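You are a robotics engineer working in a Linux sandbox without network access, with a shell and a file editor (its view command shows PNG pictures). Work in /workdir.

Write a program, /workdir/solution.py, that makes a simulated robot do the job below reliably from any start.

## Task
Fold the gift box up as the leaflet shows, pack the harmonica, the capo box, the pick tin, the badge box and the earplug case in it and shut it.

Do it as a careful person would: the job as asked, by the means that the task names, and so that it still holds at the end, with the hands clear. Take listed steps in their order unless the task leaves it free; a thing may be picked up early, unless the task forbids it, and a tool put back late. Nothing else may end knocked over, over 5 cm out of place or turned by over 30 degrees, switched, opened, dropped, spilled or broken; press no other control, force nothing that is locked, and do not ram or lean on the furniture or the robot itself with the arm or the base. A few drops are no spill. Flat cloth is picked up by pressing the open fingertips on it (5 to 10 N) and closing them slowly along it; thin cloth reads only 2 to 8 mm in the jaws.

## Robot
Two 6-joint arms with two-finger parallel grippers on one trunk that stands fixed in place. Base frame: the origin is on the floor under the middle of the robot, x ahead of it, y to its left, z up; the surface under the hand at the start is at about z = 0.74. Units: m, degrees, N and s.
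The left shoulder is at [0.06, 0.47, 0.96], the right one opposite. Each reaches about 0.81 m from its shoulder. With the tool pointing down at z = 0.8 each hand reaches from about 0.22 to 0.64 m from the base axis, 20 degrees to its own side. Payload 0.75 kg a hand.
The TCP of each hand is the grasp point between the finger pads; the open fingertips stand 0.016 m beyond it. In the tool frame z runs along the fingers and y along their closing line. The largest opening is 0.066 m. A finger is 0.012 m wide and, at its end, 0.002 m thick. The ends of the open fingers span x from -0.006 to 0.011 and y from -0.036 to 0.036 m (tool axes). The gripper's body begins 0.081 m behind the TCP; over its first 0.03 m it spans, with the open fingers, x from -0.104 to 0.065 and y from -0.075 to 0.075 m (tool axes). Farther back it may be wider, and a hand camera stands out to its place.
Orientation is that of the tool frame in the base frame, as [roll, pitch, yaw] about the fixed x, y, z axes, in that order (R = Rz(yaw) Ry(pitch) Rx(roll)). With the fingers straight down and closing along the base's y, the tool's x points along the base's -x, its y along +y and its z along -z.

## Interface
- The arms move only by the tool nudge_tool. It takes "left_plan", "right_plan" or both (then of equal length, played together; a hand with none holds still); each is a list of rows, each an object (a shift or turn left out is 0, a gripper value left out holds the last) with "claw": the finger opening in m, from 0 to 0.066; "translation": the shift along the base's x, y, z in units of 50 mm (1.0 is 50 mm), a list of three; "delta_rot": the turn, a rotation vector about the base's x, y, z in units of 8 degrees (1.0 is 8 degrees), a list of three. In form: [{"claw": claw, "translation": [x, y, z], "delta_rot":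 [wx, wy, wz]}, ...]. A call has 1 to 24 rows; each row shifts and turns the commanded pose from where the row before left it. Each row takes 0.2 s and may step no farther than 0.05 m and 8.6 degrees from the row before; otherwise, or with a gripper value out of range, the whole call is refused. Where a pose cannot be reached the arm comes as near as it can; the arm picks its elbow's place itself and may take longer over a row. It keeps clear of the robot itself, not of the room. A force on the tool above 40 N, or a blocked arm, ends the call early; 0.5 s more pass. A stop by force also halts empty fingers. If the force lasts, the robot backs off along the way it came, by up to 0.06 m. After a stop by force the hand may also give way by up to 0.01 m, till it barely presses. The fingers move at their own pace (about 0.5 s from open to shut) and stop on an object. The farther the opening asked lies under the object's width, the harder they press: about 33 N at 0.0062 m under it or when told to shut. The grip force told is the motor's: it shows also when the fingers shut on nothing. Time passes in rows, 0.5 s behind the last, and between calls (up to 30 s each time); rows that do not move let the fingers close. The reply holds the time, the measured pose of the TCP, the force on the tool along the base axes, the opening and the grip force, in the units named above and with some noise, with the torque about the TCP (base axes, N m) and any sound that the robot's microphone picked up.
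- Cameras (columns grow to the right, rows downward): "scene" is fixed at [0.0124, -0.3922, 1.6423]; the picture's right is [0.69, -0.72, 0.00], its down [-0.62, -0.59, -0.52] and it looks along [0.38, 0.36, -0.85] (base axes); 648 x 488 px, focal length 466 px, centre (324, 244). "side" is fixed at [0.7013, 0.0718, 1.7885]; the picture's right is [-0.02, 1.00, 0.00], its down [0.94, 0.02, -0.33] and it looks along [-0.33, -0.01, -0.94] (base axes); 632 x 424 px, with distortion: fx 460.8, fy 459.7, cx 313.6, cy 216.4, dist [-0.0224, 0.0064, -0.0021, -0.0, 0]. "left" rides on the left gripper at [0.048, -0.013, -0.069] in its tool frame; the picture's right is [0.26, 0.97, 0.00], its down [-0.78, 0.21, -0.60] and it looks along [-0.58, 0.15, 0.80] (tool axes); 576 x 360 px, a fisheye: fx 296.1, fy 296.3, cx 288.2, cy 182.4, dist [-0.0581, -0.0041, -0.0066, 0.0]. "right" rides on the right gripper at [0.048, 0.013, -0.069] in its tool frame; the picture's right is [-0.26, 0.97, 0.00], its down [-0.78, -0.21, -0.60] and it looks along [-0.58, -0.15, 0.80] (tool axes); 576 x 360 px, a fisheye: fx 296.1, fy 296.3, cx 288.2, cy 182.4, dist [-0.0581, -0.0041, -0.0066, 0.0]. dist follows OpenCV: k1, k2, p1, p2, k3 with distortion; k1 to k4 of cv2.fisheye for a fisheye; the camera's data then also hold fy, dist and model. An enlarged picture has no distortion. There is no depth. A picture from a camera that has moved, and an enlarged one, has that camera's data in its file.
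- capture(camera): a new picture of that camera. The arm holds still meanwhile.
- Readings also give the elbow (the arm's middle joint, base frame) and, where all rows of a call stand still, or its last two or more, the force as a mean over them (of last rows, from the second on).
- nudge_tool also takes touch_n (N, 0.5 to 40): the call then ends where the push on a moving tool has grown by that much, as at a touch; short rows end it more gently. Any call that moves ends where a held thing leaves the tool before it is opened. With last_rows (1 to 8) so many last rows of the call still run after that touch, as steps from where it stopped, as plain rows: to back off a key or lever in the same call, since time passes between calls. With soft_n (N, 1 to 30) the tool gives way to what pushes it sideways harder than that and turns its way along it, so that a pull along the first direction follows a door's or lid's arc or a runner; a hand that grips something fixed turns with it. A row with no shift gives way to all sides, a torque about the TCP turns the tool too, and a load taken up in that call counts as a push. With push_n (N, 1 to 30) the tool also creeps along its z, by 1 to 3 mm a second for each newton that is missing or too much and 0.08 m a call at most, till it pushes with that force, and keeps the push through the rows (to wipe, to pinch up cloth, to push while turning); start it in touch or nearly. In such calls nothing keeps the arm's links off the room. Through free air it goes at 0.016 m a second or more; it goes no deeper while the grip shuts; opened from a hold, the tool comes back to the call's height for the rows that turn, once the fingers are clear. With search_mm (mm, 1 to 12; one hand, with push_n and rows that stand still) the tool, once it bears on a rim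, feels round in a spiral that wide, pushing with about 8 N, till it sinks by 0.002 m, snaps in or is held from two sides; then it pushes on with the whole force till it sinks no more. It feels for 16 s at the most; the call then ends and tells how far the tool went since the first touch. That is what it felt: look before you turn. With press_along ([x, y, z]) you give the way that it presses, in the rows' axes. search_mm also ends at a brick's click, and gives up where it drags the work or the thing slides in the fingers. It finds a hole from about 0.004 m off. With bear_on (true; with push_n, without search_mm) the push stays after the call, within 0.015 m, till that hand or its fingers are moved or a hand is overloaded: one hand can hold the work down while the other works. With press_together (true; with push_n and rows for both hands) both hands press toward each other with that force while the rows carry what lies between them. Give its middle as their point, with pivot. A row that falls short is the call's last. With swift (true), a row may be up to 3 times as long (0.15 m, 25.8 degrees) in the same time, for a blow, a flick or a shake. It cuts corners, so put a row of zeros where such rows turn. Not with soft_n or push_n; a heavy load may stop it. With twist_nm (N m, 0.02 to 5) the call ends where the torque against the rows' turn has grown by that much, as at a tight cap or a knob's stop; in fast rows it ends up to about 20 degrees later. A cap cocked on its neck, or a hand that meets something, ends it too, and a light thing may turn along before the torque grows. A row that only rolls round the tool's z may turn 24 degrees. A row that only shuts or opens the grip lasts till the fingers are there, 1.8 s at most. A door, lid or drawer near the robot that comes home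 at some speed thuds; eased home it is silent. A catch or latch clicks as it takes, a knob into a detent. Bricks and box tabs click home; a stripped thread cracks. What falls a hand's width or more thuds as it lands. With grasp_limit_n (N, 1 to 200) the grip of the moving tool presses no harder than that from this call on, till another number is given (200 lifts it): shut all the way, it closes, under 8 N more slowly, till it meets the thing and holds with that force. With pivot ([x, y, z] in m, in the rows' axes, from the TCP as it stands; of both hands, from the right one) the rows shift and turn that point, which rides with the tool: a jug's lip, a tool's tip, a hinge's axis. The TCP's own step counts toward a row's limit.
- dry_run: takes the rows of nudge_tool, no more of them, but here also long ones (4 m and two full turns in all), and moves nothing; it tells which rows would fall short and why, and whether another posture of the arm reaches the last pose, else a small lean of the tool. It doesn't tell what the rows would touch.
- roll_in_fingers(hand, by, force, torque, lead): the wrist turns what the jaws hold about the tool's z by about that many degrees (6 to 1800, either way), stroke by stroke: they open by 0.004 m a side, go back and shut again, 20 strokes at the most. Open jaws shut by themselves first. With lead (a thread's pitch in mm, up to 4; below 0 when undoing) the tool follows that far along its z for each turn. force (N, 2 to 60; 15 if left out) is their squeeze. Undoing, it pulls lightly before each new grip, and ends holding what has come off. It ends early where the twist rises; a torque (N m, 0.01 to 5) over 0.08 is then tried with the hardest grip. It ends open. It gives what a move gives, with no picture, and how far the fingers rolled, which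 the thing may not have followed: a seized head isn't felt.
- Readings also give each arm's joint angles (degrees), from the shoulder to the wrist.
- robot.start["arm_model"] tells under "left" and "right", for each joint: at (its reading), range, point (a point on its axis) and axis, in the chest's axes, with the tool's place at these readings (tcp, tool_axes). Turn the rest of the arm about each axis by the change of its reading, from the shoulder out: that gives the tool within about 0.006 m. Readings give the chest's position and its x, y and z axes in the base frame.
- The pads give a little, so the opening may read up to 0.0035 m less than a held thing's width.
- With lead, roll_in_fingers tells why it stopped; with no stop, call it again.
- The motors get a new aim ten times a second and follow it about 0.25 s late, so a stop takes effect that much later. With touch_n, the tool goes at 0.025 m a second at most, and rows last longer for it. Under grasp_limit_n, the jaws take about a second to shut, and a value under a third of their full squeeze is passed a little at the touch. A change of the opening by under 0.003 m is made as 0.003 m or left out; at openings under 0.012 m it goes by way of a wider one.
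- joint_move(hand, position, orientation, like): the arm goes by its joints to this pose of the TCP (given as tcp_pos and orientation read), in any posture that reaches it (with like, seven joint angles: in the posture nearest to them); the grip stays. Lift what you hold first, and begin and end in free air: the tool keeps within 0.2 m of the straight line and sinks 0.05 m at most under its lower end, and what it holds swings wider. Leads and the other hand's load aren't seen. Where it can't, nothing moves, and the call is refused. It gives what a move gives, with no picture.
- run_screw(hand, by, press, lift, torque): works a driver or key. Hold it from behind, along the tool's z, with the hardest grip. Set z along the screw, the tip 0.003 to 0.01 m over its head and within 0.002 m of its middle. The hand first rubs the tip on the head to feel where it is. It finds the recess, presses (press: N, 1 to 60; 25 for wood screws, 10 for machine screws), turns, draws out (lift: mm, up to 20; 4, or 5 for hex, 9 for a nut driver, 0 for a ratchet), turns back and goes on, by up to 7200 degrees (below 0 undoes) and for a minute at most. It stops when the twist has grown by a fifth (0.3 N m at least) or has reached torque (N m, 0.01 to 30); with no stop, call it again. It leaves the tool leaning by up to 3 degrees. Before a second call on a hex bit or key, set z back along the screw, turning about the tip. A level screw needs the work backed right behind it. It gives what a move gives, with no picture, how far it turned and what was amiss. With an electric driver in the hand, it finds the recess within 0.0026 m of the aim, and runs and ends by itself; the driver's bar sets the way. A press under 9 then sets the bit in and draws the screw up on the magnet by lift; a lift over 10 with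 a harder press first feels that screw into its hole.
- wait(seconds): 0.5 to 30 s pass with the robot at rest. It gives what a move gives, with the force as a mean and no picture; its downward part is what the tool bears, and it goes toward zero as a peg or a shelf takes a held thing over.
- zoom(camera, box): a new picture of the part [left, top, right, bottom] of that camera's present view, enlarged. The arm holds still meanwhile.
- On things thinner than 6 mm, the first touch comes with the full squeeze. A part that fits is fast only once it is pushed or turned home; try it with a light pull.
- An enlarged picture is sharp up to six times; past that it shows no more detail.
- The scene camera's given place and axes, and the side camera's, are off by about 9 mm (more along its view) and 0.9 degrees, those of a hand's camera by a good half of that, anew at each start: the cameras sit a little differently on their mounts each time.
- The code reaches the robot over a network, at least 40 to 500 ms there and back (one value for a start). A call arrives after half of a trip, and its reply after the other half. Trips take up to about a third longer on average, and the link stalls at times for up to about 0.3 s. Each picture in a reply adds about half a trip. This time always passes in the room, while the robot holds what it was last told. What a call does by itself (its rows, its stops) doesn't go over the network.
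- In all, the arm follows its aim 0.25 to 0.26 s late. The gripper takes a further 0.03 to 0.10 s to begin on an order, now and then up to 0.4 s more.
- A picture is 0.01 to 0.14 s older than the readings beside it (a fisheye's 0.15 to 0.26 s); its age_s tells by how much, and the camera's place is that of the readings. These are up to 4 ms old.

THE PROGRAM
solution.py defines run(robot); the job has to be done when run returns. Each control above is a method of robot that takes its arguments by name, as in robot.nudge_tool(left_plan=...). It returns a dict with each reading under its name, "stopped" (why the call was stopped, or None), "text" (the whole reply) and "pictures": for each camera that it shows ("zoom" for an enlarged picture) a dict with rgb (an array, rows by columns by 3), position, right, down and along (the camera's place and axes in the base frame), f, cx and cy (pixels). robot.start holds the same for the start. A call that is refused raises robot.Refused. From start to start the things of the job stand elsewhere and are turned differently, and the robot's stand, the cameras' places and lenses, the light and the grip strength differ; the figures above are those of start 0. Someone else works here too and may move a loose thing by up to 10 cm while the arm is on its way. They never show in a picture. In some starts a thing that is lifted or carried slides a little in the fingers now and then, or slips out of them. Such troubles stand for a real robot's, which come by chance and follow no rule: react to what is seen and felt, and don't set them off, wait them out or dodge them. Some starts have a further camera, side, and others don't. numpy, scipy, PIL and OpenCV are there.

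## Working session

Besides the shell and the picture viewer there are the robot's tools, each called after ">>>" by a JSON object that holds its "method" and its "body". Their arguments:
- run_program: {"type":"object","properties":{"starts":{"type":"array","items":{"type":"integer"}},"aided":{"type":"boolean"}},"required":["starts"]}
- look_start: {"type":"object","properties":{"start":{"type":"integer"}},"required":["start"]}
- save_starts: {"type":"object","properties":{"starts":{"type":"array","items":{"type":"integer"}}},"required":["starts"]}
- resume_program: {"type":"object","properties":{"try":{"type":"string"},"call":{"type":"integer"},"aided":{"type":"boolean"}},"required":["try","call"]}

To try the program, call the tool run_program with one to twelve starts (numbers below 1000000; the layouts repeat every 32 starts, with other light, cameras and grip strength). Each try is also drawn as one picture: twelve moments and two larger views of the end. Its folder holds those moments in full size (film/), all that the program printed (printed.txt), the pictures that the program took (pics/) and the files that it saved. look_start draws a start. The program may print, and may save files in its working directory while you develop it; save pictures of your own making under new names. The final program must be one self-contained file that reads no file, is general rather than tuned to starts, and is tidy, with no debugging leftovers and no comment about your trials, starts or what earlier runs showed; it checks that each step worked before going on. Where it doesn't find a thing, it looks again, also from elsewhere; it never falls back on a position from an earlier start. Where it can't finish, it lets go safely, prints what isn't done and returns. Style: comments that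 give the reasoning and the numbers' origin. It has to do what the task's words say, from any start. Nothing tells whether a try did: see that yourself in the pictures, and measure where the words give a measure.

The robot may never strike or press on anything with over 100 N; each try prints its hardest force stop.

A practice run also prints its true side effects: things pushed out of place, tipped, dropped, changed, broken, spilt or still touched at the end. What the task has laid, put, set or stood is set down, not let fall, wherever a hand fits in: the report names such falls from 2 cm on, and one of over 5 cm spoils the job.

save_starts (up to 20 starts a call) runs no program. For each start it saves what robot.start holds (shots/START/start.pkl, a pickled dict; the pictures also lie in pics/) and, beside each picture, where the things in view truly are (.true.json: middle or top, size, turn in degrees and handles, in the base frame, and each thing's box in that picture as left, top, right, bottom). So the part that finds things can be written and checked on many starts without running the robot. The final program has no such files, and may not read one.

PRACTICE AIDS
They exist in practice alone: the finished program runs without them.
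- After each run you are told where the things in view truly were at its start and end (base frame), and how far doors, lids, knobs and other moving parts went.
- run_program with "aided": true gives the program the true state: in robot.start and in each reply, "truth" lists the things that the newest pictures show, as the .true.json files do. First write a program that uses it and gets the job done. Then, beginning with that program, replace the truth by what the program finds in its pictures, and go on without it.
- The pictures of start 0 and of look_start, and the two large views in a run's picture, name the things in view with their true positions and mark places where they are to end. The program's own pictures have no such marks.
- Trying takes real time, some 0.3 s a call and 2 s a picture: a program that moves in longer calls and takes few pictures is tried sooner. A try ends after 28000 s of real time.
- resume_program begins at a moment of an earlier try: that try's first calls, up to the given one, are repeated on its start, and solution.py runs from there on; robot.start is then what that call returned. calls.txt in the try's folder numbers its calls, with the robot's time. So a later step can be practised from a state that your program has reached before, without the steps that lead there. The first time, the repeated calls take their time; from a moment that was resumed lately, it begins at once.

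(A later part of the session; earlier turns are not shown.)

```bash
cd /workdir && wc -l src/* && cat src/a_geometry.py src/b_motion.py
```

```text
  254 src/a_geometry.py
  242 src/b_motion.py
  312 src/c_blank.py
   90 src/d_things.py
  231 src/e_bench.py
  402 src/f_folds.py
  178 src/g_carry.py
  188 src/h_job.py
 1897 total
"""Folds a roll-end gift box, packs five things into it and shuts it.

The hand cameras do all the measuring. The flat blank serves as their calibration target, and a hinged model of it is
fitted to the pictures before and after each fold. Card springs back, so every crease that has to stay by itself is
bent well past its angle. One hand holds the light box down while the other folds.

Poses are 4x4 matrices in metres and angles are in degrees. Places on the box are in millimetres in the box's own axes:
the origin is under the middle of its floor, +y points to the lid, +x away from the robot and +z up.
"""
from itertools import cycle, product

import cv2
import numpy as np
from scipy.optimize import least_squares
from scipy.spatial.transform import Rotation

TABLE = 0.74
UP = np.array([0, 0, 1.0])


class Trouble(Exception):
    """A move was cut short, or a check found that a step did not work."""


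# ---------------------------------------------------------------------------------------------------------- geometry

def unit(v):
    return np.asarray(v, float) / np.linalg.norm(v)


def cos_sin(angle):
    return np.cos(np.radians(angle)), np.sin(np.radians(angle))


def turn(vector):
    """The rotation matrix of a rotation vector."""
    return cv2.Rodrigues(np.radians(np.asarray(vector, float)))[0]


def turn_vector(R):
    return np.degrees(Rotation.from_matrix(R).as_rotvec())


def pose(position=(0, 0, 0), R=np.eye(3)):
    T = np.eye(4)
    T[:3, :3], T[:3, 3] = R, position
    return T


def inverse(T):
    return pose(-T[:3, :3].T @ T[:3, 3], T[:3, :3].T)


def apply(T, points):
    return np.asarray(points) @ T[:3, :3].T + T[:3, 3]


def about(point, vector):
    """A turn about an axis through the point."""
    R = turn(vector)
    return pose(np.asarray(point) - R @ point, R)


def on_table(x, y, yaw):
    return pose((x, y, TABLE), turn(UP * yaw))


def heading(v):
    return np.degrees(np.arctan2(v[1], v[0]))


def blend(A, B, share):
    R = turn(turn_vector(B[:3, :3] @ A[:3, :3].T) * share) @ A[:3, :3]
    return pose(A[:3, 3] + (B - A)[:3, 3] * share, R)


def apart(A, B):
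    """The distance and the angle between two poses."""
    return np.linalg.norm((A - B)[:3, 3]), np.linalg.norm(turn_vector(B[:3, :3] @ A[:3, :3].T))


def pointing(azimuth, lean, spin=0):
    """The fingers down, leaning out toward the azimuth and spun about themselves."""
    return turn(UP * azimuth) @ turn([0, -lean, 0]) @ np.diag([-1.0, 1, -1]) @ turn(UP * spin)


# -------------------------------------------------------------------------------------------------------- kinematics

# The links are those of robot.start["arm_model"]: the upper arm is 0.3 m with a 0.06 m offset at the elbow.
UPPER_ARM, CRANK, FOREARM, HAND = np.hypot(0.06, 0.3), np.degrees(np.arctan2(0.06, 0.3)), 0.3, 0.1997
SIDE = {'left': 1, 'right': -1}
SHOULDER = {hand: np.array([0.06, 0.47 * side, 0.96]) for hand, side in SIDE.items()}
SENSE = {'left': np.array([-1, 1, 1, -1, 1, -1.0]), 'right': np.ones(6)}
LOWEST, HIGHEST = np.array([-170, -100, 4, -170, -100, -170]), np.array([170, 67, 175, 170, 121, 170])


def chain(hand, q):
    """The TCP's pose, the six joint axes and a point on each."""
    a = q * SENSE[hand]
    shoulder, waist = SHOULDER[hand], turn(UP * a[0])
    elbow = shoulder + waist @ turn([0, a[1] + CRANK, 0])[:, 2] * UPPER_ARM
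    forearm = waist @ turn([0, a[1] + a[2], 0])
    wrist = elbow + forearm[:, 2] * FOREARM
    rolled = forearm @ turn(UP * a[3])
    R = rolled @ turn([0, a[4], 0]) @ turn(UP * a[5])
    axes = np.array([UP, waist[:, 1], waist[:, 1], forearm[:, 2], rolled[:, 1], R[:, 2]]) * SENSE[hand][:, None]
    return pose(wrist + R[:, 2] * HAND, R), axes, np.array([shoulder, shoulder, elbow, wrist, wrist, wrist])


def forward(hand, q):
    return chain(hand, q)[0]


def joints_for(hand, T, near=None):
    """The elbow-up joint angles for a TCP pose, with the wrist as near as possible to `near`; None if too far."""
    wrist = T[:3, 3] - T[:3, 2] * HAND - SHOULDER[hand]
    d = np.linalg.norm(wrist)
    if d > UPPER_ARM + FOREARM - 1e-4:
        return None
    rise, inner, elbow = np.degrees(np.arccos([wrist[2] / d,
                                               (UPPER_ARM ** 2 + d * d - FOREARM ** 2) / (2 * UPPER_ARM * d),
                                               (UPPER_ARM ** 2 + FOREARM ** 2 - d * d) / (2 * UPPER_ARM * FOREARM)]))
    a = [heading(wrist), rise - inner - CRANK, 180 - elbow + CRANK]
    M = (turn(UP * a[0]) @ turn([0, a[1] + a[2], 0])).T @ T[:3, :3]
    a += [heading(M[:, 2]), np.degrees(np.arccos(np.clip(M[2, 2], -1, 1))), heading([-M[2, 0], M[2, 1]])]
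    q = np.array(a) * SENSE[hand]
    if near is None:
        return q
    flipped = q * [1, 1, 1, 1, -1, 1] + [0, 0, 0, 180, 0, 180]
    return min((near + (c - near + 180) % 360 - 180 for c in (q, flipped)), key=lambda c: abs(c - near).sum())


def gravity(hand, q):
    """The joint torques from the links' own weight; the masses (kg) are estimates for a light arm of this size."""
    T, axes, at = chain(hand, q)
    links = [(1, 0.79, at[1] + (at[2] - at[1]) * 0.7), (2, 0.32, at[2] + (at[4] - at[2]) * 0.35),
             (3, 0.41, at[2] + (at[4] - at[2]) * 0.85), (4, 0.12, apply(T, [0, 0, -0.155])),
             (5, 0.85, apply(T, [-0.02, 0, -0.1]))]
    return sum((axes * np.cross(middle - at, -9.81 * mass * UP)).sum(1) * (np.arange(6) <= last)
               for last, mass, middle in links)


# ----------------------------------------------------------------------------------------------------------- pictures

class Picture:
    """A picture with its lens and its camera's pose T."""

    def __init__(self, data):
        self.rgb = data['rgb']
        axes = np.array([data['right'], data['down'], data['along']]).T
        self.T = pose(data['position'], Rotation.from_matrix(axes).as_matrix())
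        self.focal = np.array([data['f'], data.get('fy', data['f'])])
        self.centre = np.array([data['cx'], data['cy']])
        self.k = np.array(data.get('dist', np.zeros(5)), float)
        self.fisheye = data.get('model') == 'fisheye'
        self.smooth = cv2.GaussianBlur(self.rgb.astype('f'), (0, 0), 0.8)
        self.colour = colours(self.smooth)

    def spread(self, angle):
        k, a2 = self.k, angle * angle
        return 1 + a2 * (k[0] + a2 * (k[1] + a2 * (k[2] + a2 * k[3])))

    def project(self, points, T=None):
        Q = apply(inverse(self.T if T is None else T), points)
        if self.fisheye:
            r = np.hypot(Q[..., 0], Q[..., 1]) + 1e-12
            angle = np.minimum(np.arctan2(r, Q[..., 2]), 1.35)
            return Q[..., :2] * (angle * self.spread(angle) / r)[..., None] * self.focal + self.centre
        # The fixed cameras only give a first guess, so their slight distortion is left out.
        return Q[..., :2] / np.maximum(Q[..., 2:], 1e-3) * self.focal + self.centre

    def rays(self, pixels, T=None):
        """The directions, in the base's axes, in which pixels of a hand camera look."""
        m = (pixels - self.centre) / self.focal
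        angle = r = np.linalg.norm(m, axis=-1, keepdims=True) + 1e-12
        for _ in range(12):
            angle = np.minimum(r / self.spread(angle), 1.35)
        return np.concatenate([m * np.sin(angle) / r, np.cos(angle)], -1) @ (self.T if T is None else T)[:3, :3].T

    def sample(self, layer, pixels):
        pixels = pixels.astype('f')
        return cv2.remap(layer.astype('f'), pixels[..., 0], pixels[..., 1], cv2.INTER_LINEAR)


def colours(image):
    """Masks of the colours that matter. They are told from the table's wood by the logarithms of red over green and
    blue over green, which shade and a camera's colour cast leave alone. The bounds lie midway between the materials:
    card (0.7, 0.2), orange (0.4, -0.45), yellow (0, -0.8), green (-0.5, 0.05), blue (-0.4, 0.6), steel (-0.1, 0.27)."""
    red, green, blue = np.log(image + 6).transpose(2, 0, 1)
    a, b = red - green, blue - green
    woody = (a > 0.03) & (a < 0.32) & (b > -0.55) & (b < -0.21) & (green > 4.1)
    wood = [np.median(c[woody]) for c in (a, b, green)] if woody.sum() > 500 else (0.18, -0.37, 5.0)
    a, b = a - wood[0], b - wood[1]
    dark = (np.log(image.max(2) + 6) < wood[2] - 0.95) & (a > -0.45) & (a < 0.7)  # strong colours show even in shade
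    found = {'card': (a > 0.42) & (b > -0.08), 'orange': (a > 0.25) & (b < -0.15),
             'yellow': (abs(a) < 0.2) & (b < -0.3), 'green': (a < -0.2) & (b < -0.9 * a), 'blue': (a < -0.1) & (b > 0.38),
             'pale': (a > -0.22) & (a < 0.02) & (b > 0.13) & (b < 0.4), 'wood': np.hypot(a - 0.01, b) < 0.1,
             'brass': (a > 0.04) & (a < 0.35) & (a - b > 0.17) & (b < 0)}
    return {'dark': dark, **{name: mask & ~dark for name, mask in found.items()}}


GRID = 0.002  # the cell of the maps of the table, which cover the arms' whole reach on it
CELLS = np.stack(np.meshgrid(np.arange(0.1, 0.86, GRID), np.arange(-0.7, 0.7, GRID), indexing='ij'), -1)


def cells(points):
    index = np.clip(np.round((np.asarray(points)[..., :2] - CELLS[0, 0]) / GRID), 0, np.array(CELLS.shape[:2]) - 1)
    return tuple(np.moveaxis(index.astype('i'), -1, 0))


def painted(polygons, margin=0):
    """A map of the polygons, widened by a margin in mm."""
    mask = np.zeros(CELLS.shape[:2], np.uint8)
    for polygon in polygons:
        cv2.fillPoly(mask, [np.array(cells(polygon)).T[:, ::-1].copy()], 1)
    return cv2.dilate(mask, cv2.getStructuringElement(cv2.MORPH_ELLIPSE, (2 * int(margin / GRID / 1e3) + 1,) * 2)) > 0


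def from_above(picture, layer, height=0.0):
    """A layer of the picture as a map of the plane at this height over the table."""
    points = np.dstack([CELLS, np.full(CELLS.shape[:2], TABLE + height)])
    return picture.sample(layer, picture.project(points))


def best_match(evidence, polygons, yaws, rim):
    """Where on a map the polygons have the most evidence inside and the least in a rim round them: score, x, y, yaw."""
    half = int(np.linalg.norm(np.concatenate(polygons), axis=1).max() / GRID) + rim + 1
    best = (-np.inf, 0, 0, 0)
    for yaw in yaws:
        inside = np.zeros((2 * half + 1,) * 2, np.uint8)
        for polygon in polygons:
            cv2.fillPoly(inside, [np.round(polygon @ turn(UP * yaw)[:2, :2].T / GRID + half).astype('i')[:, ::-1]], 1)
        around = cv2.dilate(inside, np.ones((2 * rim + 1,) * 2, np.uint8)) - inside
        kernel = (inside / inside.sum() - around / around.sum()) / 2
        score = cv2.filter2D(evidence, -1, kernel.astype('f'), borderType=cv2.BORDER_CONSTANT)
        cell = np.unravel_index(score.argmax(), score.shape)
        best = max(best, (score[cell], *CELLS[cell], yaw))
    return best


def climb(score, x, steps):
    """Maximises a score that is not smooth by trying steps up and down each variable, halving them three times."""
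    x, best = np.array(x, float), score(np.array(x, float))
    for scale in (1, 1 / 2, 1 / 4, 1 / 8):
        for _ in range(8):
            before = best
            for step in np.r_[np.diag(steps), -np.diag(steps)] * scale:
                if (value := score(x + step)) > best:
                    x, best = x + step, value
            if best == before:
                break
    return x, best


# ------------------------------------------------------------------------------------------------------------ motion

OPEN = 66  # mm
TIPS = 0.016  # the fingertips' distance beyond the TCP
EASY_STRETCH = 0.56  # with the wrist farther from the shoulder, joint friction reads nearly as the 40 N force stop

# How each soft joint trails its command, from its readings at rest: degrees per N m of the arm's weight, degrees of
# play, and degrees per N m of a push at the tool. The first two are only first guesses and are learnt on the way.
SAG = np.array([0, 0.17, 0.08, 0.9, 0.5, 0])
PLAY = np.array([0.21, 1.1, 0.54, 0.12, 0.37, 0.26])
GIVE = np.array([0.33, 0.17, 0.17, 0.7, 0.7, 3.0])

# Points on the gripper's rail, its two cameras and its motor, in tool axes from the fingertips (mm).
BODY = np.array([point for xs, ys, zs in [((-22, 22), range(-75, 76, 25), (-97, -127)),
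                                          ((-104, -75, -45), (-22, 22), (-104, -151)),
                                          ((40, 65), (-30, 0, 30), (-78, -116)),
                                          ((-35, 35), (-35, 35), (-150, -186))] for point in product(xs, ys, zs)]) / 1e3


def finger_point(side, outer, back, gap, edge):
    """A point of a finger in tool axes from the tips (mm), `back` behind them. The tip is 10 by 1.9 mm, and the
    slopes are those of its four faces as the hand camera shows them."""
    x = 5 + 0.18 * back if edge > 0 else -5 - 0.376 * back
    return np.array([x, side * (gap / 2 + (1.9 + 0.47 * back if outer else 0.106 * back)), -back])


def gripper(gap):
    """Points all over the gripper at this opening."""
    fingers = [finger_point(side, outer, back, gap, edge)
               for side, outer, back, edge in product((1, -1), (0, 1), range(0, 61, 6), (1, -1))]
    return np.r_[np.array(fingers) / 1e3, BODY]


class Arm:
    """An arm's readings and calibration, and the commands that bring its fingertips where they are wanted."""

    def __init__(self, hand, start):
        self.hand = hand
        self.read(start)
        self.zero = np.zeros(6)  # the joints' zero errors
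        self.tool = pose(UP * TIPS)  # the point midway between the fingertips, from the TCP
        self.camera = inverse(self.reading) @ Picture(start['pictures'][hand]).T
        self.aim = self.q.copy()  # the joint readings that the last move aimed at
        self.ordered = self.q - SAG * gravity(hand, self.q)
        self.command = forward(hand, self.ordered)
        self.sure = True  # whether the command above is known to be the robot's
        self.way = np.zeros(6)  # the side of its play that each joint lies on, -1 to 1
        self.lag = np.stack([np.zeros(6), SAG, -PLAY], 1)
        self.doubt = np.array([np.diag([0.3, 0.3 * sag, 0.3 * play]) ** 2 for sag, play in zip(SAG, PLAY)])
        self.leftover = np.zeros((3, 6))
        self.force, self.contact = np.zeros(3), np.zeros(3)  # the push that is kept up, and where on the tool

    def read(self, reply):
        told = np.delete(reply[self.hand + '_joint angles'], 2)
        self.reading = pose(reply[self.hand + '_tcp_pos'],
                            Rotation.from_euler('xyz', reply[self.hand + '_orientation'], degrees=True).as_matrix())
        q = joints_for(self.hand, self.reading, told)  # the pose is told more finely than the angles
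        self.q = told if q is None or abs(q - told).max() > 0.6 else q
        self.gap = reply[self.hand + '_finger_gap'] * 1e3

    def restart(self):
        """After a stop, or a row that fell short, the robot commands about what keeps the hand where it is."""
        self.aim, self.ordered = self.q.copy(), self.q - (self.lag * self.causes(self.q)).sum(1)
        self.command, self.force, self.sure = forward(self.hand, self.ordered), np.zeros(3), False

    def at(self, q):
        return forward(self.hand, q + self.zero) @ self.tool

    def now(self):
        return self.at(self.q)

    def goal(self):
        return self.at(self.aim)

    def stretch(self, T):
        return np.linalg.norm(apply(T @ inverse(self.tool), -UP * HAND) - SHOULDER[self.hand])

    def joints(self, T, near=None):
        q = joints_for(self.hand, T @ inverse(self.tool), None if near is None else near + self.zero)
        return q - self.zero if q is not None and ((q - self.zero > LOWEST) & (q - self.zero < HIGHEST)).all() else None

    def solve(self, T, near=None):
        q = self.joints(T, near)
        if q is None:
            raise Trouble(f'the {self.hand} hand cannot reach {T[:3, 3].round(3)}')
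        return q

    def line(self, goals, step=0.03, angle=7):
        """A joint path along straight lines through the goals."""
        path = [self.aim]
        for goal in goals:
            T = self.at(path[-1])
            count = max(1, int(np.ceil(max(np.divide(apart(T, goal), (step, angle))) - 1e-6)))
            for i in range(count):
                path.append(self.solve(blend(T, goal, (i + 1) / count), path[-1]))
        return path[1:]

    def swing(self, goal, step=0.04):
        """A joint path that takes the tips straight to the goal and lets the wrist turn the way its limits allow."""
        start, end = self.aim, self.solve(goal)
        poses = [self.at(q) for q in np.linspace(start, end, 9)]
        count = 8 * max(max(np.divide(apart(a, b), (step, 7.5))) for a, b in zip(poses, poses[1:]))
        count = int(max(count, abs(end - start).max() / 12)) + 1
        path = []
        for share in np.arange(1, count + 1) / count:
            q = start + (end - start) * share
            T = pose(poses[0][:3, 3] + (goal - poses[0])[:3, 3] * share, self.at(q)[:3, :3])
            straight = self.joints(T, q)
            path.append(q if straight is None or abs(straight - q).max() > 40 else straight)
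        return path

    def causes(self, q):
        return np.stack([np.ones(6), gravity(self.hand, q), self.way], 1)

    def order(self, q, force):
        """Aims at the readings q: orders the joints beyond them by their lag and by what the push will bend them."""
        self.way, self.aim = np.clip(self.way + (q - self.aim) / 0.12, -1, 1), q
        if force[2] < -5:
            self.way[1] = 1  # a push down takes up the shoulder's play
        _, axes, points = chain(self.hand, q)
        load = (axes * np.cross(apply(self.at(q), self.contact) - points, force)).sum(1)
        error, way, where = self.leftover  # what the model missed at the last stop still holds near there
        near = np.exp(-(((q - where) / [15, 15, 15, 50, 50, 50]) ** 2).sum()) * np.clip(way * self.way, 0, 1)
        self.ordered = q - (self.lag * self.causes(q)).sum(1) - error * near + GIVE * load
        return forward(self.hand, self.ordered)

    def learn(self):
        """Updates each joint's lag by recursive least squares from where it came to rest in free air."""
        causes = self.causes(self.q)
        if not self.sure:
            self.ordered = self.q - (self.lag * causes).sum(1)
            self.command, self.sure = forward(self.hand, self.ordered), True
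        for j, error in enumerate(self.q - self.ordered - (self.lag * causes).sum(1)):
            self.doubt[j][0, 0] += 0.01 ** 2
            gain = self.doubt[j] @ causes[j] / (causes[j] @ self.doubt[j] @ causes[j] + 0.25 ** 2)
            self.lag[j] += gain * error
            self.doubt[j] -= np.outer(gain, causes[j] @ self.doubt[j])
        self.leftover = np.array([self.q - self.ordered - (self.lag * causes).sum(1), self.way, self.q])


class Rig:
    """Both arms, and the calls to the robot."""

    def __init__(self, robot):
        self.robot = robot
        self.arms = {hand: Arm(hand, robot.start) for hand in SIDE}
        self.clicks = 0

    def call(self, name, **arguments):
        try:
            reply = getattr(self.robot, name)(**arguments)
        except self.robot.Refused as refusal:
            for arm in self.arms.values():
                arm.aim = arm.q.copy()
            raise Trouble(str(refusal)) from None
        if 'left_tcp_pos' in reply:
            for arm in self.arms.values():
                arm.read(reply)
        self.clicks += sum(line.count('click') for line in reply['text'].split('\n') if line.startswith('heard'))
        if reply.get('stopped'):
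            # A stop resets both hands' commands, so a hand that was only holding the box has to press anew.
            holding = {arm: (arm.aim, arm.force) for hand, arm in self.arms.items() if arm.force.any()
                       and f'({hand} hand)' not in reply['stopped'] and hand + '_plan' not in arguments}
            for arm in self.arms.values():
                arm.restart()
            for arm, (q, force) in holding.items():
                self.play({arm: [q] * 3}, force={arm: force})
        return reply

    def play(self, paths, claw=None, force=None, free=False, **options):
        """Plays joint paths together. `claw` gives openings in mm (one, or one a row) and `force` the push that is to
        have built up by the end. After a move through free air the arms learn their lag."""
        count = max(map(len, paths.values()))
        paths = {arm: np.array([arm.aim, *path]) for arm, path in paths.items()}
        forces = {arm: np.linspace(arm.force, (force or {}).get(arm, arm.force), count + 1) for arm in paths}
        plans = {arm: [] for arm in paths}
        for i in range(1, count + 1):
            goals = {}
            for arm, path in paths.items():
                q = np.array([np.interp(i / count, np.linspace(0, 1, len(path)), joint) for joint in path.T])
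                arm.force = forces[arm][i]
                goals[arm] = arm.order(q, arm.force)
            split = int(max(max(np.divide(apart(arm.command, T), (0.049, 8.4))) for arm, T in goals.items())) + 1
            for arm, T in goals.items():
                row = {'translation': ((T - arm.command)[:3, 3] / 0.05 / split).tolist(),
                       'delta_rot': (turn_vector(T[:3, :3] @ arm.command[:3, :3].T) / 8 / split).tolist()}
                opening = (claw or {}).get(arm)
                if opening is not None:
                    row['claw'] = float(np.clip(opening[i - 1] if np.ndim(opening) else opening, 0, OPEN) / 1e3)
                plans[arm] += [row] * split
                arm.command = T
        for i in range(0, max(map(len, plans.values())), 24):
            reply = self.call('nudge_tool', **{arm.hand + '_plan': plan[i:i + 24] for arm, plan in plans.items()},
                              **options)
            if reply['stopped']:
                raise Trouble(reply['stopped'])
            if 'out of reach' in reply['text']:
                for arm in paths:
                    arm.restart()
                raise Trouble('a pose is out of reach')
        for arm in paths:
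            if free and not arm.force.any():
                arm.learn()

    def move(self, arm, path, claw=None, force=None, free=False):
        self.play({arm: path}, {arm: claw}, None if force is None else {arm: force}, free)

    def line(self, arm, *goals, step=0.03, angle=7, **more):
        self.move(arm, arm.line(goals, step, angle), **more)

    def push(self, arm, newtons, rows=3):
        """Presses down where the hand is."""
        self.move(arm, [arm.aim] * rows, force=-newtons * UP)

    def settle(self, arm):
        """Takes up what is left of the lag after a move through free air."""
        for _ in range(2):
            if apart(arm.now(), arm.goal())[0] > 0.0015:
                short = arm.aim - arm.q
                arm.way = np.where(abs(short) > 0.15, np.sign(short), arm.way)
                self.move(arm, [arm.aim], free=True)

    def claw(self, arm, opening, limit=200):
        row = {'claw': float(np.clip(opening, 0, OPEN) / 1e3)}
        self.call('nudge_tool', **{arm.hand + '_plan': [row]}, grasp_limit_n=limit)

    def wait(self, seconds):
        self.call('wait', seconds=seconds)

    def capture(self, camera):
        return Picture(self.call('capture', camera=camera)['pictures'][camera])

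    def view(self, arm):
        """A hand camera's picture with its calibrated pose. The picture is up to 0.26 s old, hence the pause."""
        self.wait(0.5)
        if not arm.force.any():
            arm.learn()
        picture = self.capture(arm.hand)
        picture.T = forward(arm.hand, arm.q + arm.zero) @ arm.camera
        return picture
```

```bash
cd /workdir && cat src/e_bench.py
```

```text
# ---------------------------------------------------------------------------------------------- working on the box

DOWN, AWAY, TO_LID, TO_FRONT = (0, 0, -1), (1, 0, 0), (0, 1, 0), (0, -1, 0)
PLATFORM = (0.17, 0.835)  # x and z of the upper front edge of the platform that the arms stand on


class Bench(Rig):
    """What all the steps share: where the box is, moves in its axes, looking at it, holding it and sliding it."""

    def __init__(self, robot):
        super().__init__(robot)
        self.box = self.front = self.rear = None  # the hands on the side of the front wall and of the lid
        self.wood = np.zeros(CELLS.shape[:2])  # votes for bare table, less those for anything else but card or fingers

    def note_table(self, picture):
        colour = picture.colour
        self.wood += from_above(picture, np.where(colour['wood'], 2, (colour['card'] | colour['dark']) - 1))

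    def other(self, arm):
        return self.rear if arm is self.front else self.front

    def vector(self, v):
        return self.box.T[:3, :3] @ np.asarray(v, float)

    def point(self, place):
        return apply(self.box.T, np.asarray(place) / 1e3)

    def local(self, point):
        return apply(inverse(self.box.T), point) * 1e3

    def tips(self, place, along, top, finger=None, gap=0):
        """The tool's pose with the tips at a place on the box, the fingers along a direction and the tool's -x (which
        its camera looks toward) near `top`. With `finger`, it is the finger on that side that is at the place."""
        z, x = unit(self.vector(along)), -self.vector(top)
        x = unit(x - z * (x @ z))
        y = np.cross(z, x)
        offset = 0 if finger is None else np.sign(y @ self.vector(finger)) * gap / 2e3
        return pose(self.point(place) - y * offset, np.array([x, y, z]).T)

    def outward(self, arm, place, lean):
        """A direction for the fingers that leans the wrist back toward its shoulder, which spares the arm's reach."""
        c, s = cos_sin(lean)
        return unit((place - self.local(SHOULDER[arm.hand])) * [1, 1, 0]) * s - UP * c

    def lifted(self, poses, height=0.0):
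        """The poses raised to this height at least, and so that the open gripper is 25 mm over card and platform."""
        relief, hand = np.where(CELLS[..., 0] < PLATFORM[0] + 0.02, PLATFORM[1], self.box.relief()), gripper(OPEN)
        lifts = [max((relief[cells(points)] + 0.025 - points[:, 2]).max(), TABLE + height - T[2, 3], 0)
                 for T in poses for points in [apply(T, hand)]]
        return [pose(UP * max(lifts[max(i - 1, 0):i + 2])) @ T for i, T in enumerate(poses)]

    def route(self, arm, goal, height=0.06):
        """A joint path up, across and down to the goal. It goes down at half speed, since a stop comes 0.25 s late."""
        poses = self.lifted([arm.at(q) for q in (arm.aim, *arm.swing(goal, 0.035))], height)
        rows = int(apart(poses[-1], goal)[0] / 0.02) + 1
        return arm.line(poses + [blend(poses[-1], goal, (i + 1) / rows) for i in range(rows)], step=0.04, angle=10)

    def go(self, arm, goal, claw=None, height=0.06):
        if claw is not None and abs(arm.gap - claw) > 2:
            self.claw(arm, claw)
        self.move(arm, self.route(arm, goal, height), free=True)

    def parked(self, arm):
        side = SIDE[arm.hand]
        return pose([0.27, 0.40 * side, 0.98], pointing(-18 * side, 0))

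    def at_work(self, *arms):
        return [arm for arm in arms if apart(arm.goal(), self.parked(arm))[0] > 0.012]

    def park(self, *arms):
        if paths := {arm: self.route(arm, self.parked(arm), 0.12) for arm in self.at_work(*arms)}:
            self.play(paths, free=True)

    def rise(self, arm, by=0.03):
        """Stops pressing and goes straight up."""
        self.line(arm, pose(UP * by) @ arm.goal(), step=0.01, force=np.zeros(3))

    def back_off(self, arm):
        """Frees a hand wherever it is: it eases its push, lets go and draws back along its fingers, then up. Its
        command may be unknown, and is taken anew from where each of these moves ends."""
        def draw_back(by):
            arm.sure = False
            self.line(arm, arm.goal() @ pose(-UP * by), step=0.01, free=True)

        for action in (lambda: self.push(arm, 0, 2), lambda: arm.gap > 1.2 and self.claw(arm, arm.gap + 22),
                       lambda: draw_back(0.02), lambda: draw_back(0.025), lambda: self.rise(arm, 0.04)):
            try:
                action()
            except Trouble:
                continue

    def attempt(self, what, arm, action, done, tries=3):
        """Repeats the action till the check passes."""
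        for _ in range(tries):
            try:
                action()
            except Trouble as trouble:
                print(f'{what}: {trouble}')
                self.back_off(arm)
            if done():
                return
            print(f'{what}: not done yet')
        raise Trouble(f'could not {what}')

    def locate(self, arm, *names, picture=None):
        """Corrects the box's pose and the named creases from where the hand is; tells whether the picture fitted."""
        box, share = fit_box(self.box, picture or self.view(arm), names, arm.now()[:3, 3])
        if share > 0.6:
            self.box = box
        return share > 0.6

    def look(self, arm, y, *names, top=None):
        """Looks at the box from over its middle line, and from higher up and aside if that picture does not fit."""
        top, back = top or (TO_LID if arm is self.front else TO_FRONT), -1 if arm is self.front else 1
        for place in np.array([(0, y, 130), (-50, y + 40 * back, 190), (20, y + 70 * back, 220)]):
            leans = (self.tips(place, self.outward(arm, place, lean), top) for lean in range(0, 41, 5))
            self.go(arm, next((T for T in leans if arm.stretch(T) < EASY_STRETCH - 0.02), self.parked(arm)), OPEN)
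            if self.locate(arm, *names):
                return
        raise Trouble('lost sight of the box')

    def hold(self, arm, place, along, newtons):
        """Presses the box on the table with the shut fingertips."""
        if arm.force.any():
            self.rise(arm, 0.02)
        self.go(arm, self.tips(place + UP * 12, along, AWAY), claw=0)
        self.line(arm, self.tips(place + UP * 2, along, AWAY), step=0.005)
        arm.contact = np.zeros(3)
        self.push(arm, newtons)

    def slide(self, target, arm):
        """Brings the box to a pose, and then leaves it to one arm. Both hands press on it, since their fingertips grip
        the card better than the table does. The farther apart they stand, the better they turn it, so each takes the
        outermost panel that still lies flat."""
        def drag():
            start, held, angle = self.box.T, {}, self.box.angle
            for hand, y in ((self.rear, 295 if angle['flap'] < 8 else 225),
                            (self.front, -165 if angle['inner'] < 8 else -100 if angle['front'] < 8 else -5)):
                aside = np.clip((0.4 - self.point((0, y, 0))[0]) * 1e3, -40, 40)  # keeps the gripper off the platform
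                spot = np.array([aside * (abs(y) > 150), y, 0])
                for lean in range(0, 41, 4):
                    along = self.outward(hand, spot, lean)
                    held[hand] = inverse(start) @ self.tips(spot + UP * 2, along, AWAY)
                    if max(hand.stretch(T @ held[hand]) for T in (start, target)) < EASY_STRETCH - 0.012:
                        break
                self.hold(hand, spot, along, 6)
            # The table's friction, about 0.7 of the push, would bend the arms back by a centimetre.
            ways = {hand: ((target - start) @ T)[:3, 3] for hand, T in held.items()}
            pulls = {hand: 4.5 * way / max(np.linalg.norm(way), 0.012) - 6 * UP for hand, way in ways.items()}
            shares = np.linspace(0, 1, 4 + int(max(map(np.linalg.norm, ways.values())) / 0.008))[1:]
            self.play({hand: [hand.aim] * 2 for hand in held}, force=pulls)
            self.play({hand: hand.line([blend(start, target, share) @ T for share in shares], 1, 90)
                       for hand, T in held.items()})
            self.play({hand: [hand.aim] * 2 for hand in held}, force=dict.fromkeys(held, -5 * UP))
            self.box.T = target

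        def there():
            distance, angle = apart(self.box.T, target)
            return distance < 0.011 and angle < 3.5

        def seen_there():
            for hand in self.arms.values():
                self.rise(hand, 0.02)
            self.park(self.other(arm))
            self.look(arm, -130 if arm is self.front else 180)
            return there()

        if not there():
            self.attempt('slide the box', arm, drag, seen_there, tries=6)

    # ---- finding the blank and calibrating on it

    def find_box(self):
        """Finds the flat blank; a true match scores over 0.55."""
        cameras = list(self.robot.start['pictures'])
        pictures = [Picture(self.robot.start['pictures'][name]) for name in cameras]
        for arm in (None, *self.arms.values()):
            if arm:
                self.park(*self.arms.values())
                self.move(arm, arm.swing(pose([0.3, 0.12 * SIDE[arm.hand], 1.03], pointing(0, 0))), free=True)
                self.wait(0.5)
                pictures = [self.capture(name) for name in cameras]
            self.box, quality = find_blank(pictures)
            if quality > 0.5:
                hands = [self.arms['right'], self.arms['left']]
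                self.front, self.rear = hands if self.box.T[1, 1] > 0 else hands[::-1]
                return
        raise Trouble('the flat box is not to be seen')

    def calibrate_arms(self):
        """The readings are out by millimetres and degrees, more than the folds allow. Each hand photographs the blank
        from poses that vary all its joints; its own fingers in those pictures tell where their tips are."""
        reference, shots, views, from_tips = Box(self.box.T), [], [], {}
        told = {hand: arm.camera for hand, arm in self.arms.items()}
        middle = self.point((0, 65, 0))
        self.park(*self.arms.values())
        for hand, arm in self.arms.items():
            side, pictures, count = SIDE[hand], [], len(shots)
            # from the blank's middle: x, y toward the arm, height; lean, sideways lean, spin. The last four are spares.
            for dx, dy, z, lean, aside, spin in (
                    (-0.03, 0.22, 0.19, 0, 0, 0), (-0.05, 0.10, 0.12, 10, 0, -70), (0.03, 0.12, 0.08, 15, 0, 80),
                    (-0.02, 0.10, 0.08, 15, 25, 20), (-0.08, 0.04, 0.08, 15, -25, -20), (-0.12, 0.16, 0.06, -8, 0, 10),
                    (0.0, 0.08, 0.12, 25, 0, -120), (-0.06, 0.15, 0.14, 5, 15, -30), (-0.1, 0.1, 0.1, 10, -15, 50),
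                    (-0.02, 0.14, 0.16, 10, 0, 110), (-0.08, 0.18, 0.12, 0, 0, 30)):
                if len(pictures) >= 7 and len(shots) - count >= 6:
                    break
                place = np.array([np.clip(middle[0] + dx, 0.27, 0.46), middle[1] + dy * side, TABLE + z])
                facing = turn(UP * heading(place - SHOULDER[hand])) @ turn([aside * side, 0, 0])
                poses = (pose(place, facing @ pointing(0, lean + more, spin * side)) for more in range(0, 45, 5))
                goal = next((T for T in poses if arm.stretch(T) < 0.58 and arm.joints(T) is not None), None)
                if goal is None:
                    continue
                self.move(arm, arm.swing(goal), free=True)
                pictures.append(self.view(arm))
                views.append((arm, arm.q, pictures[-1]))
                pictures[-1].T = reference.T @ inverse(self.box.T) @ pictures[-1].T
                if shot := camera_from_blank(pictures[-1], reference):
                    shots.append((hand, arm.q, *shot))
                    self.box.T, found = calibrate(shots, reference, told)
                    for other in self.arms.values():
                        other.zero, other.camera = found[other.hand]
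            self.park(arm)
            # The fingertips' middle lies 4 mm along the tool's x from the TCP.
            from_tips[hand], share = camera_from_fingers(pictures, arm.gap / 1e3, pose([-0.004, 0, -TIPS]) @ told[hand])
            if len(shots) - count < 4 or share < 0.5:
                raise Trouble(f'could not calibrate the {hand} arm')
        for hand, arm in self.arms.items():
            arm.tool = arm.camera @ inverse(from_tips[hand])
        for arm, q, picture in views:
            picture.T = forward(arm.hand, q + arm.zero) @ arm.camera
            self.note_table(picture)
```

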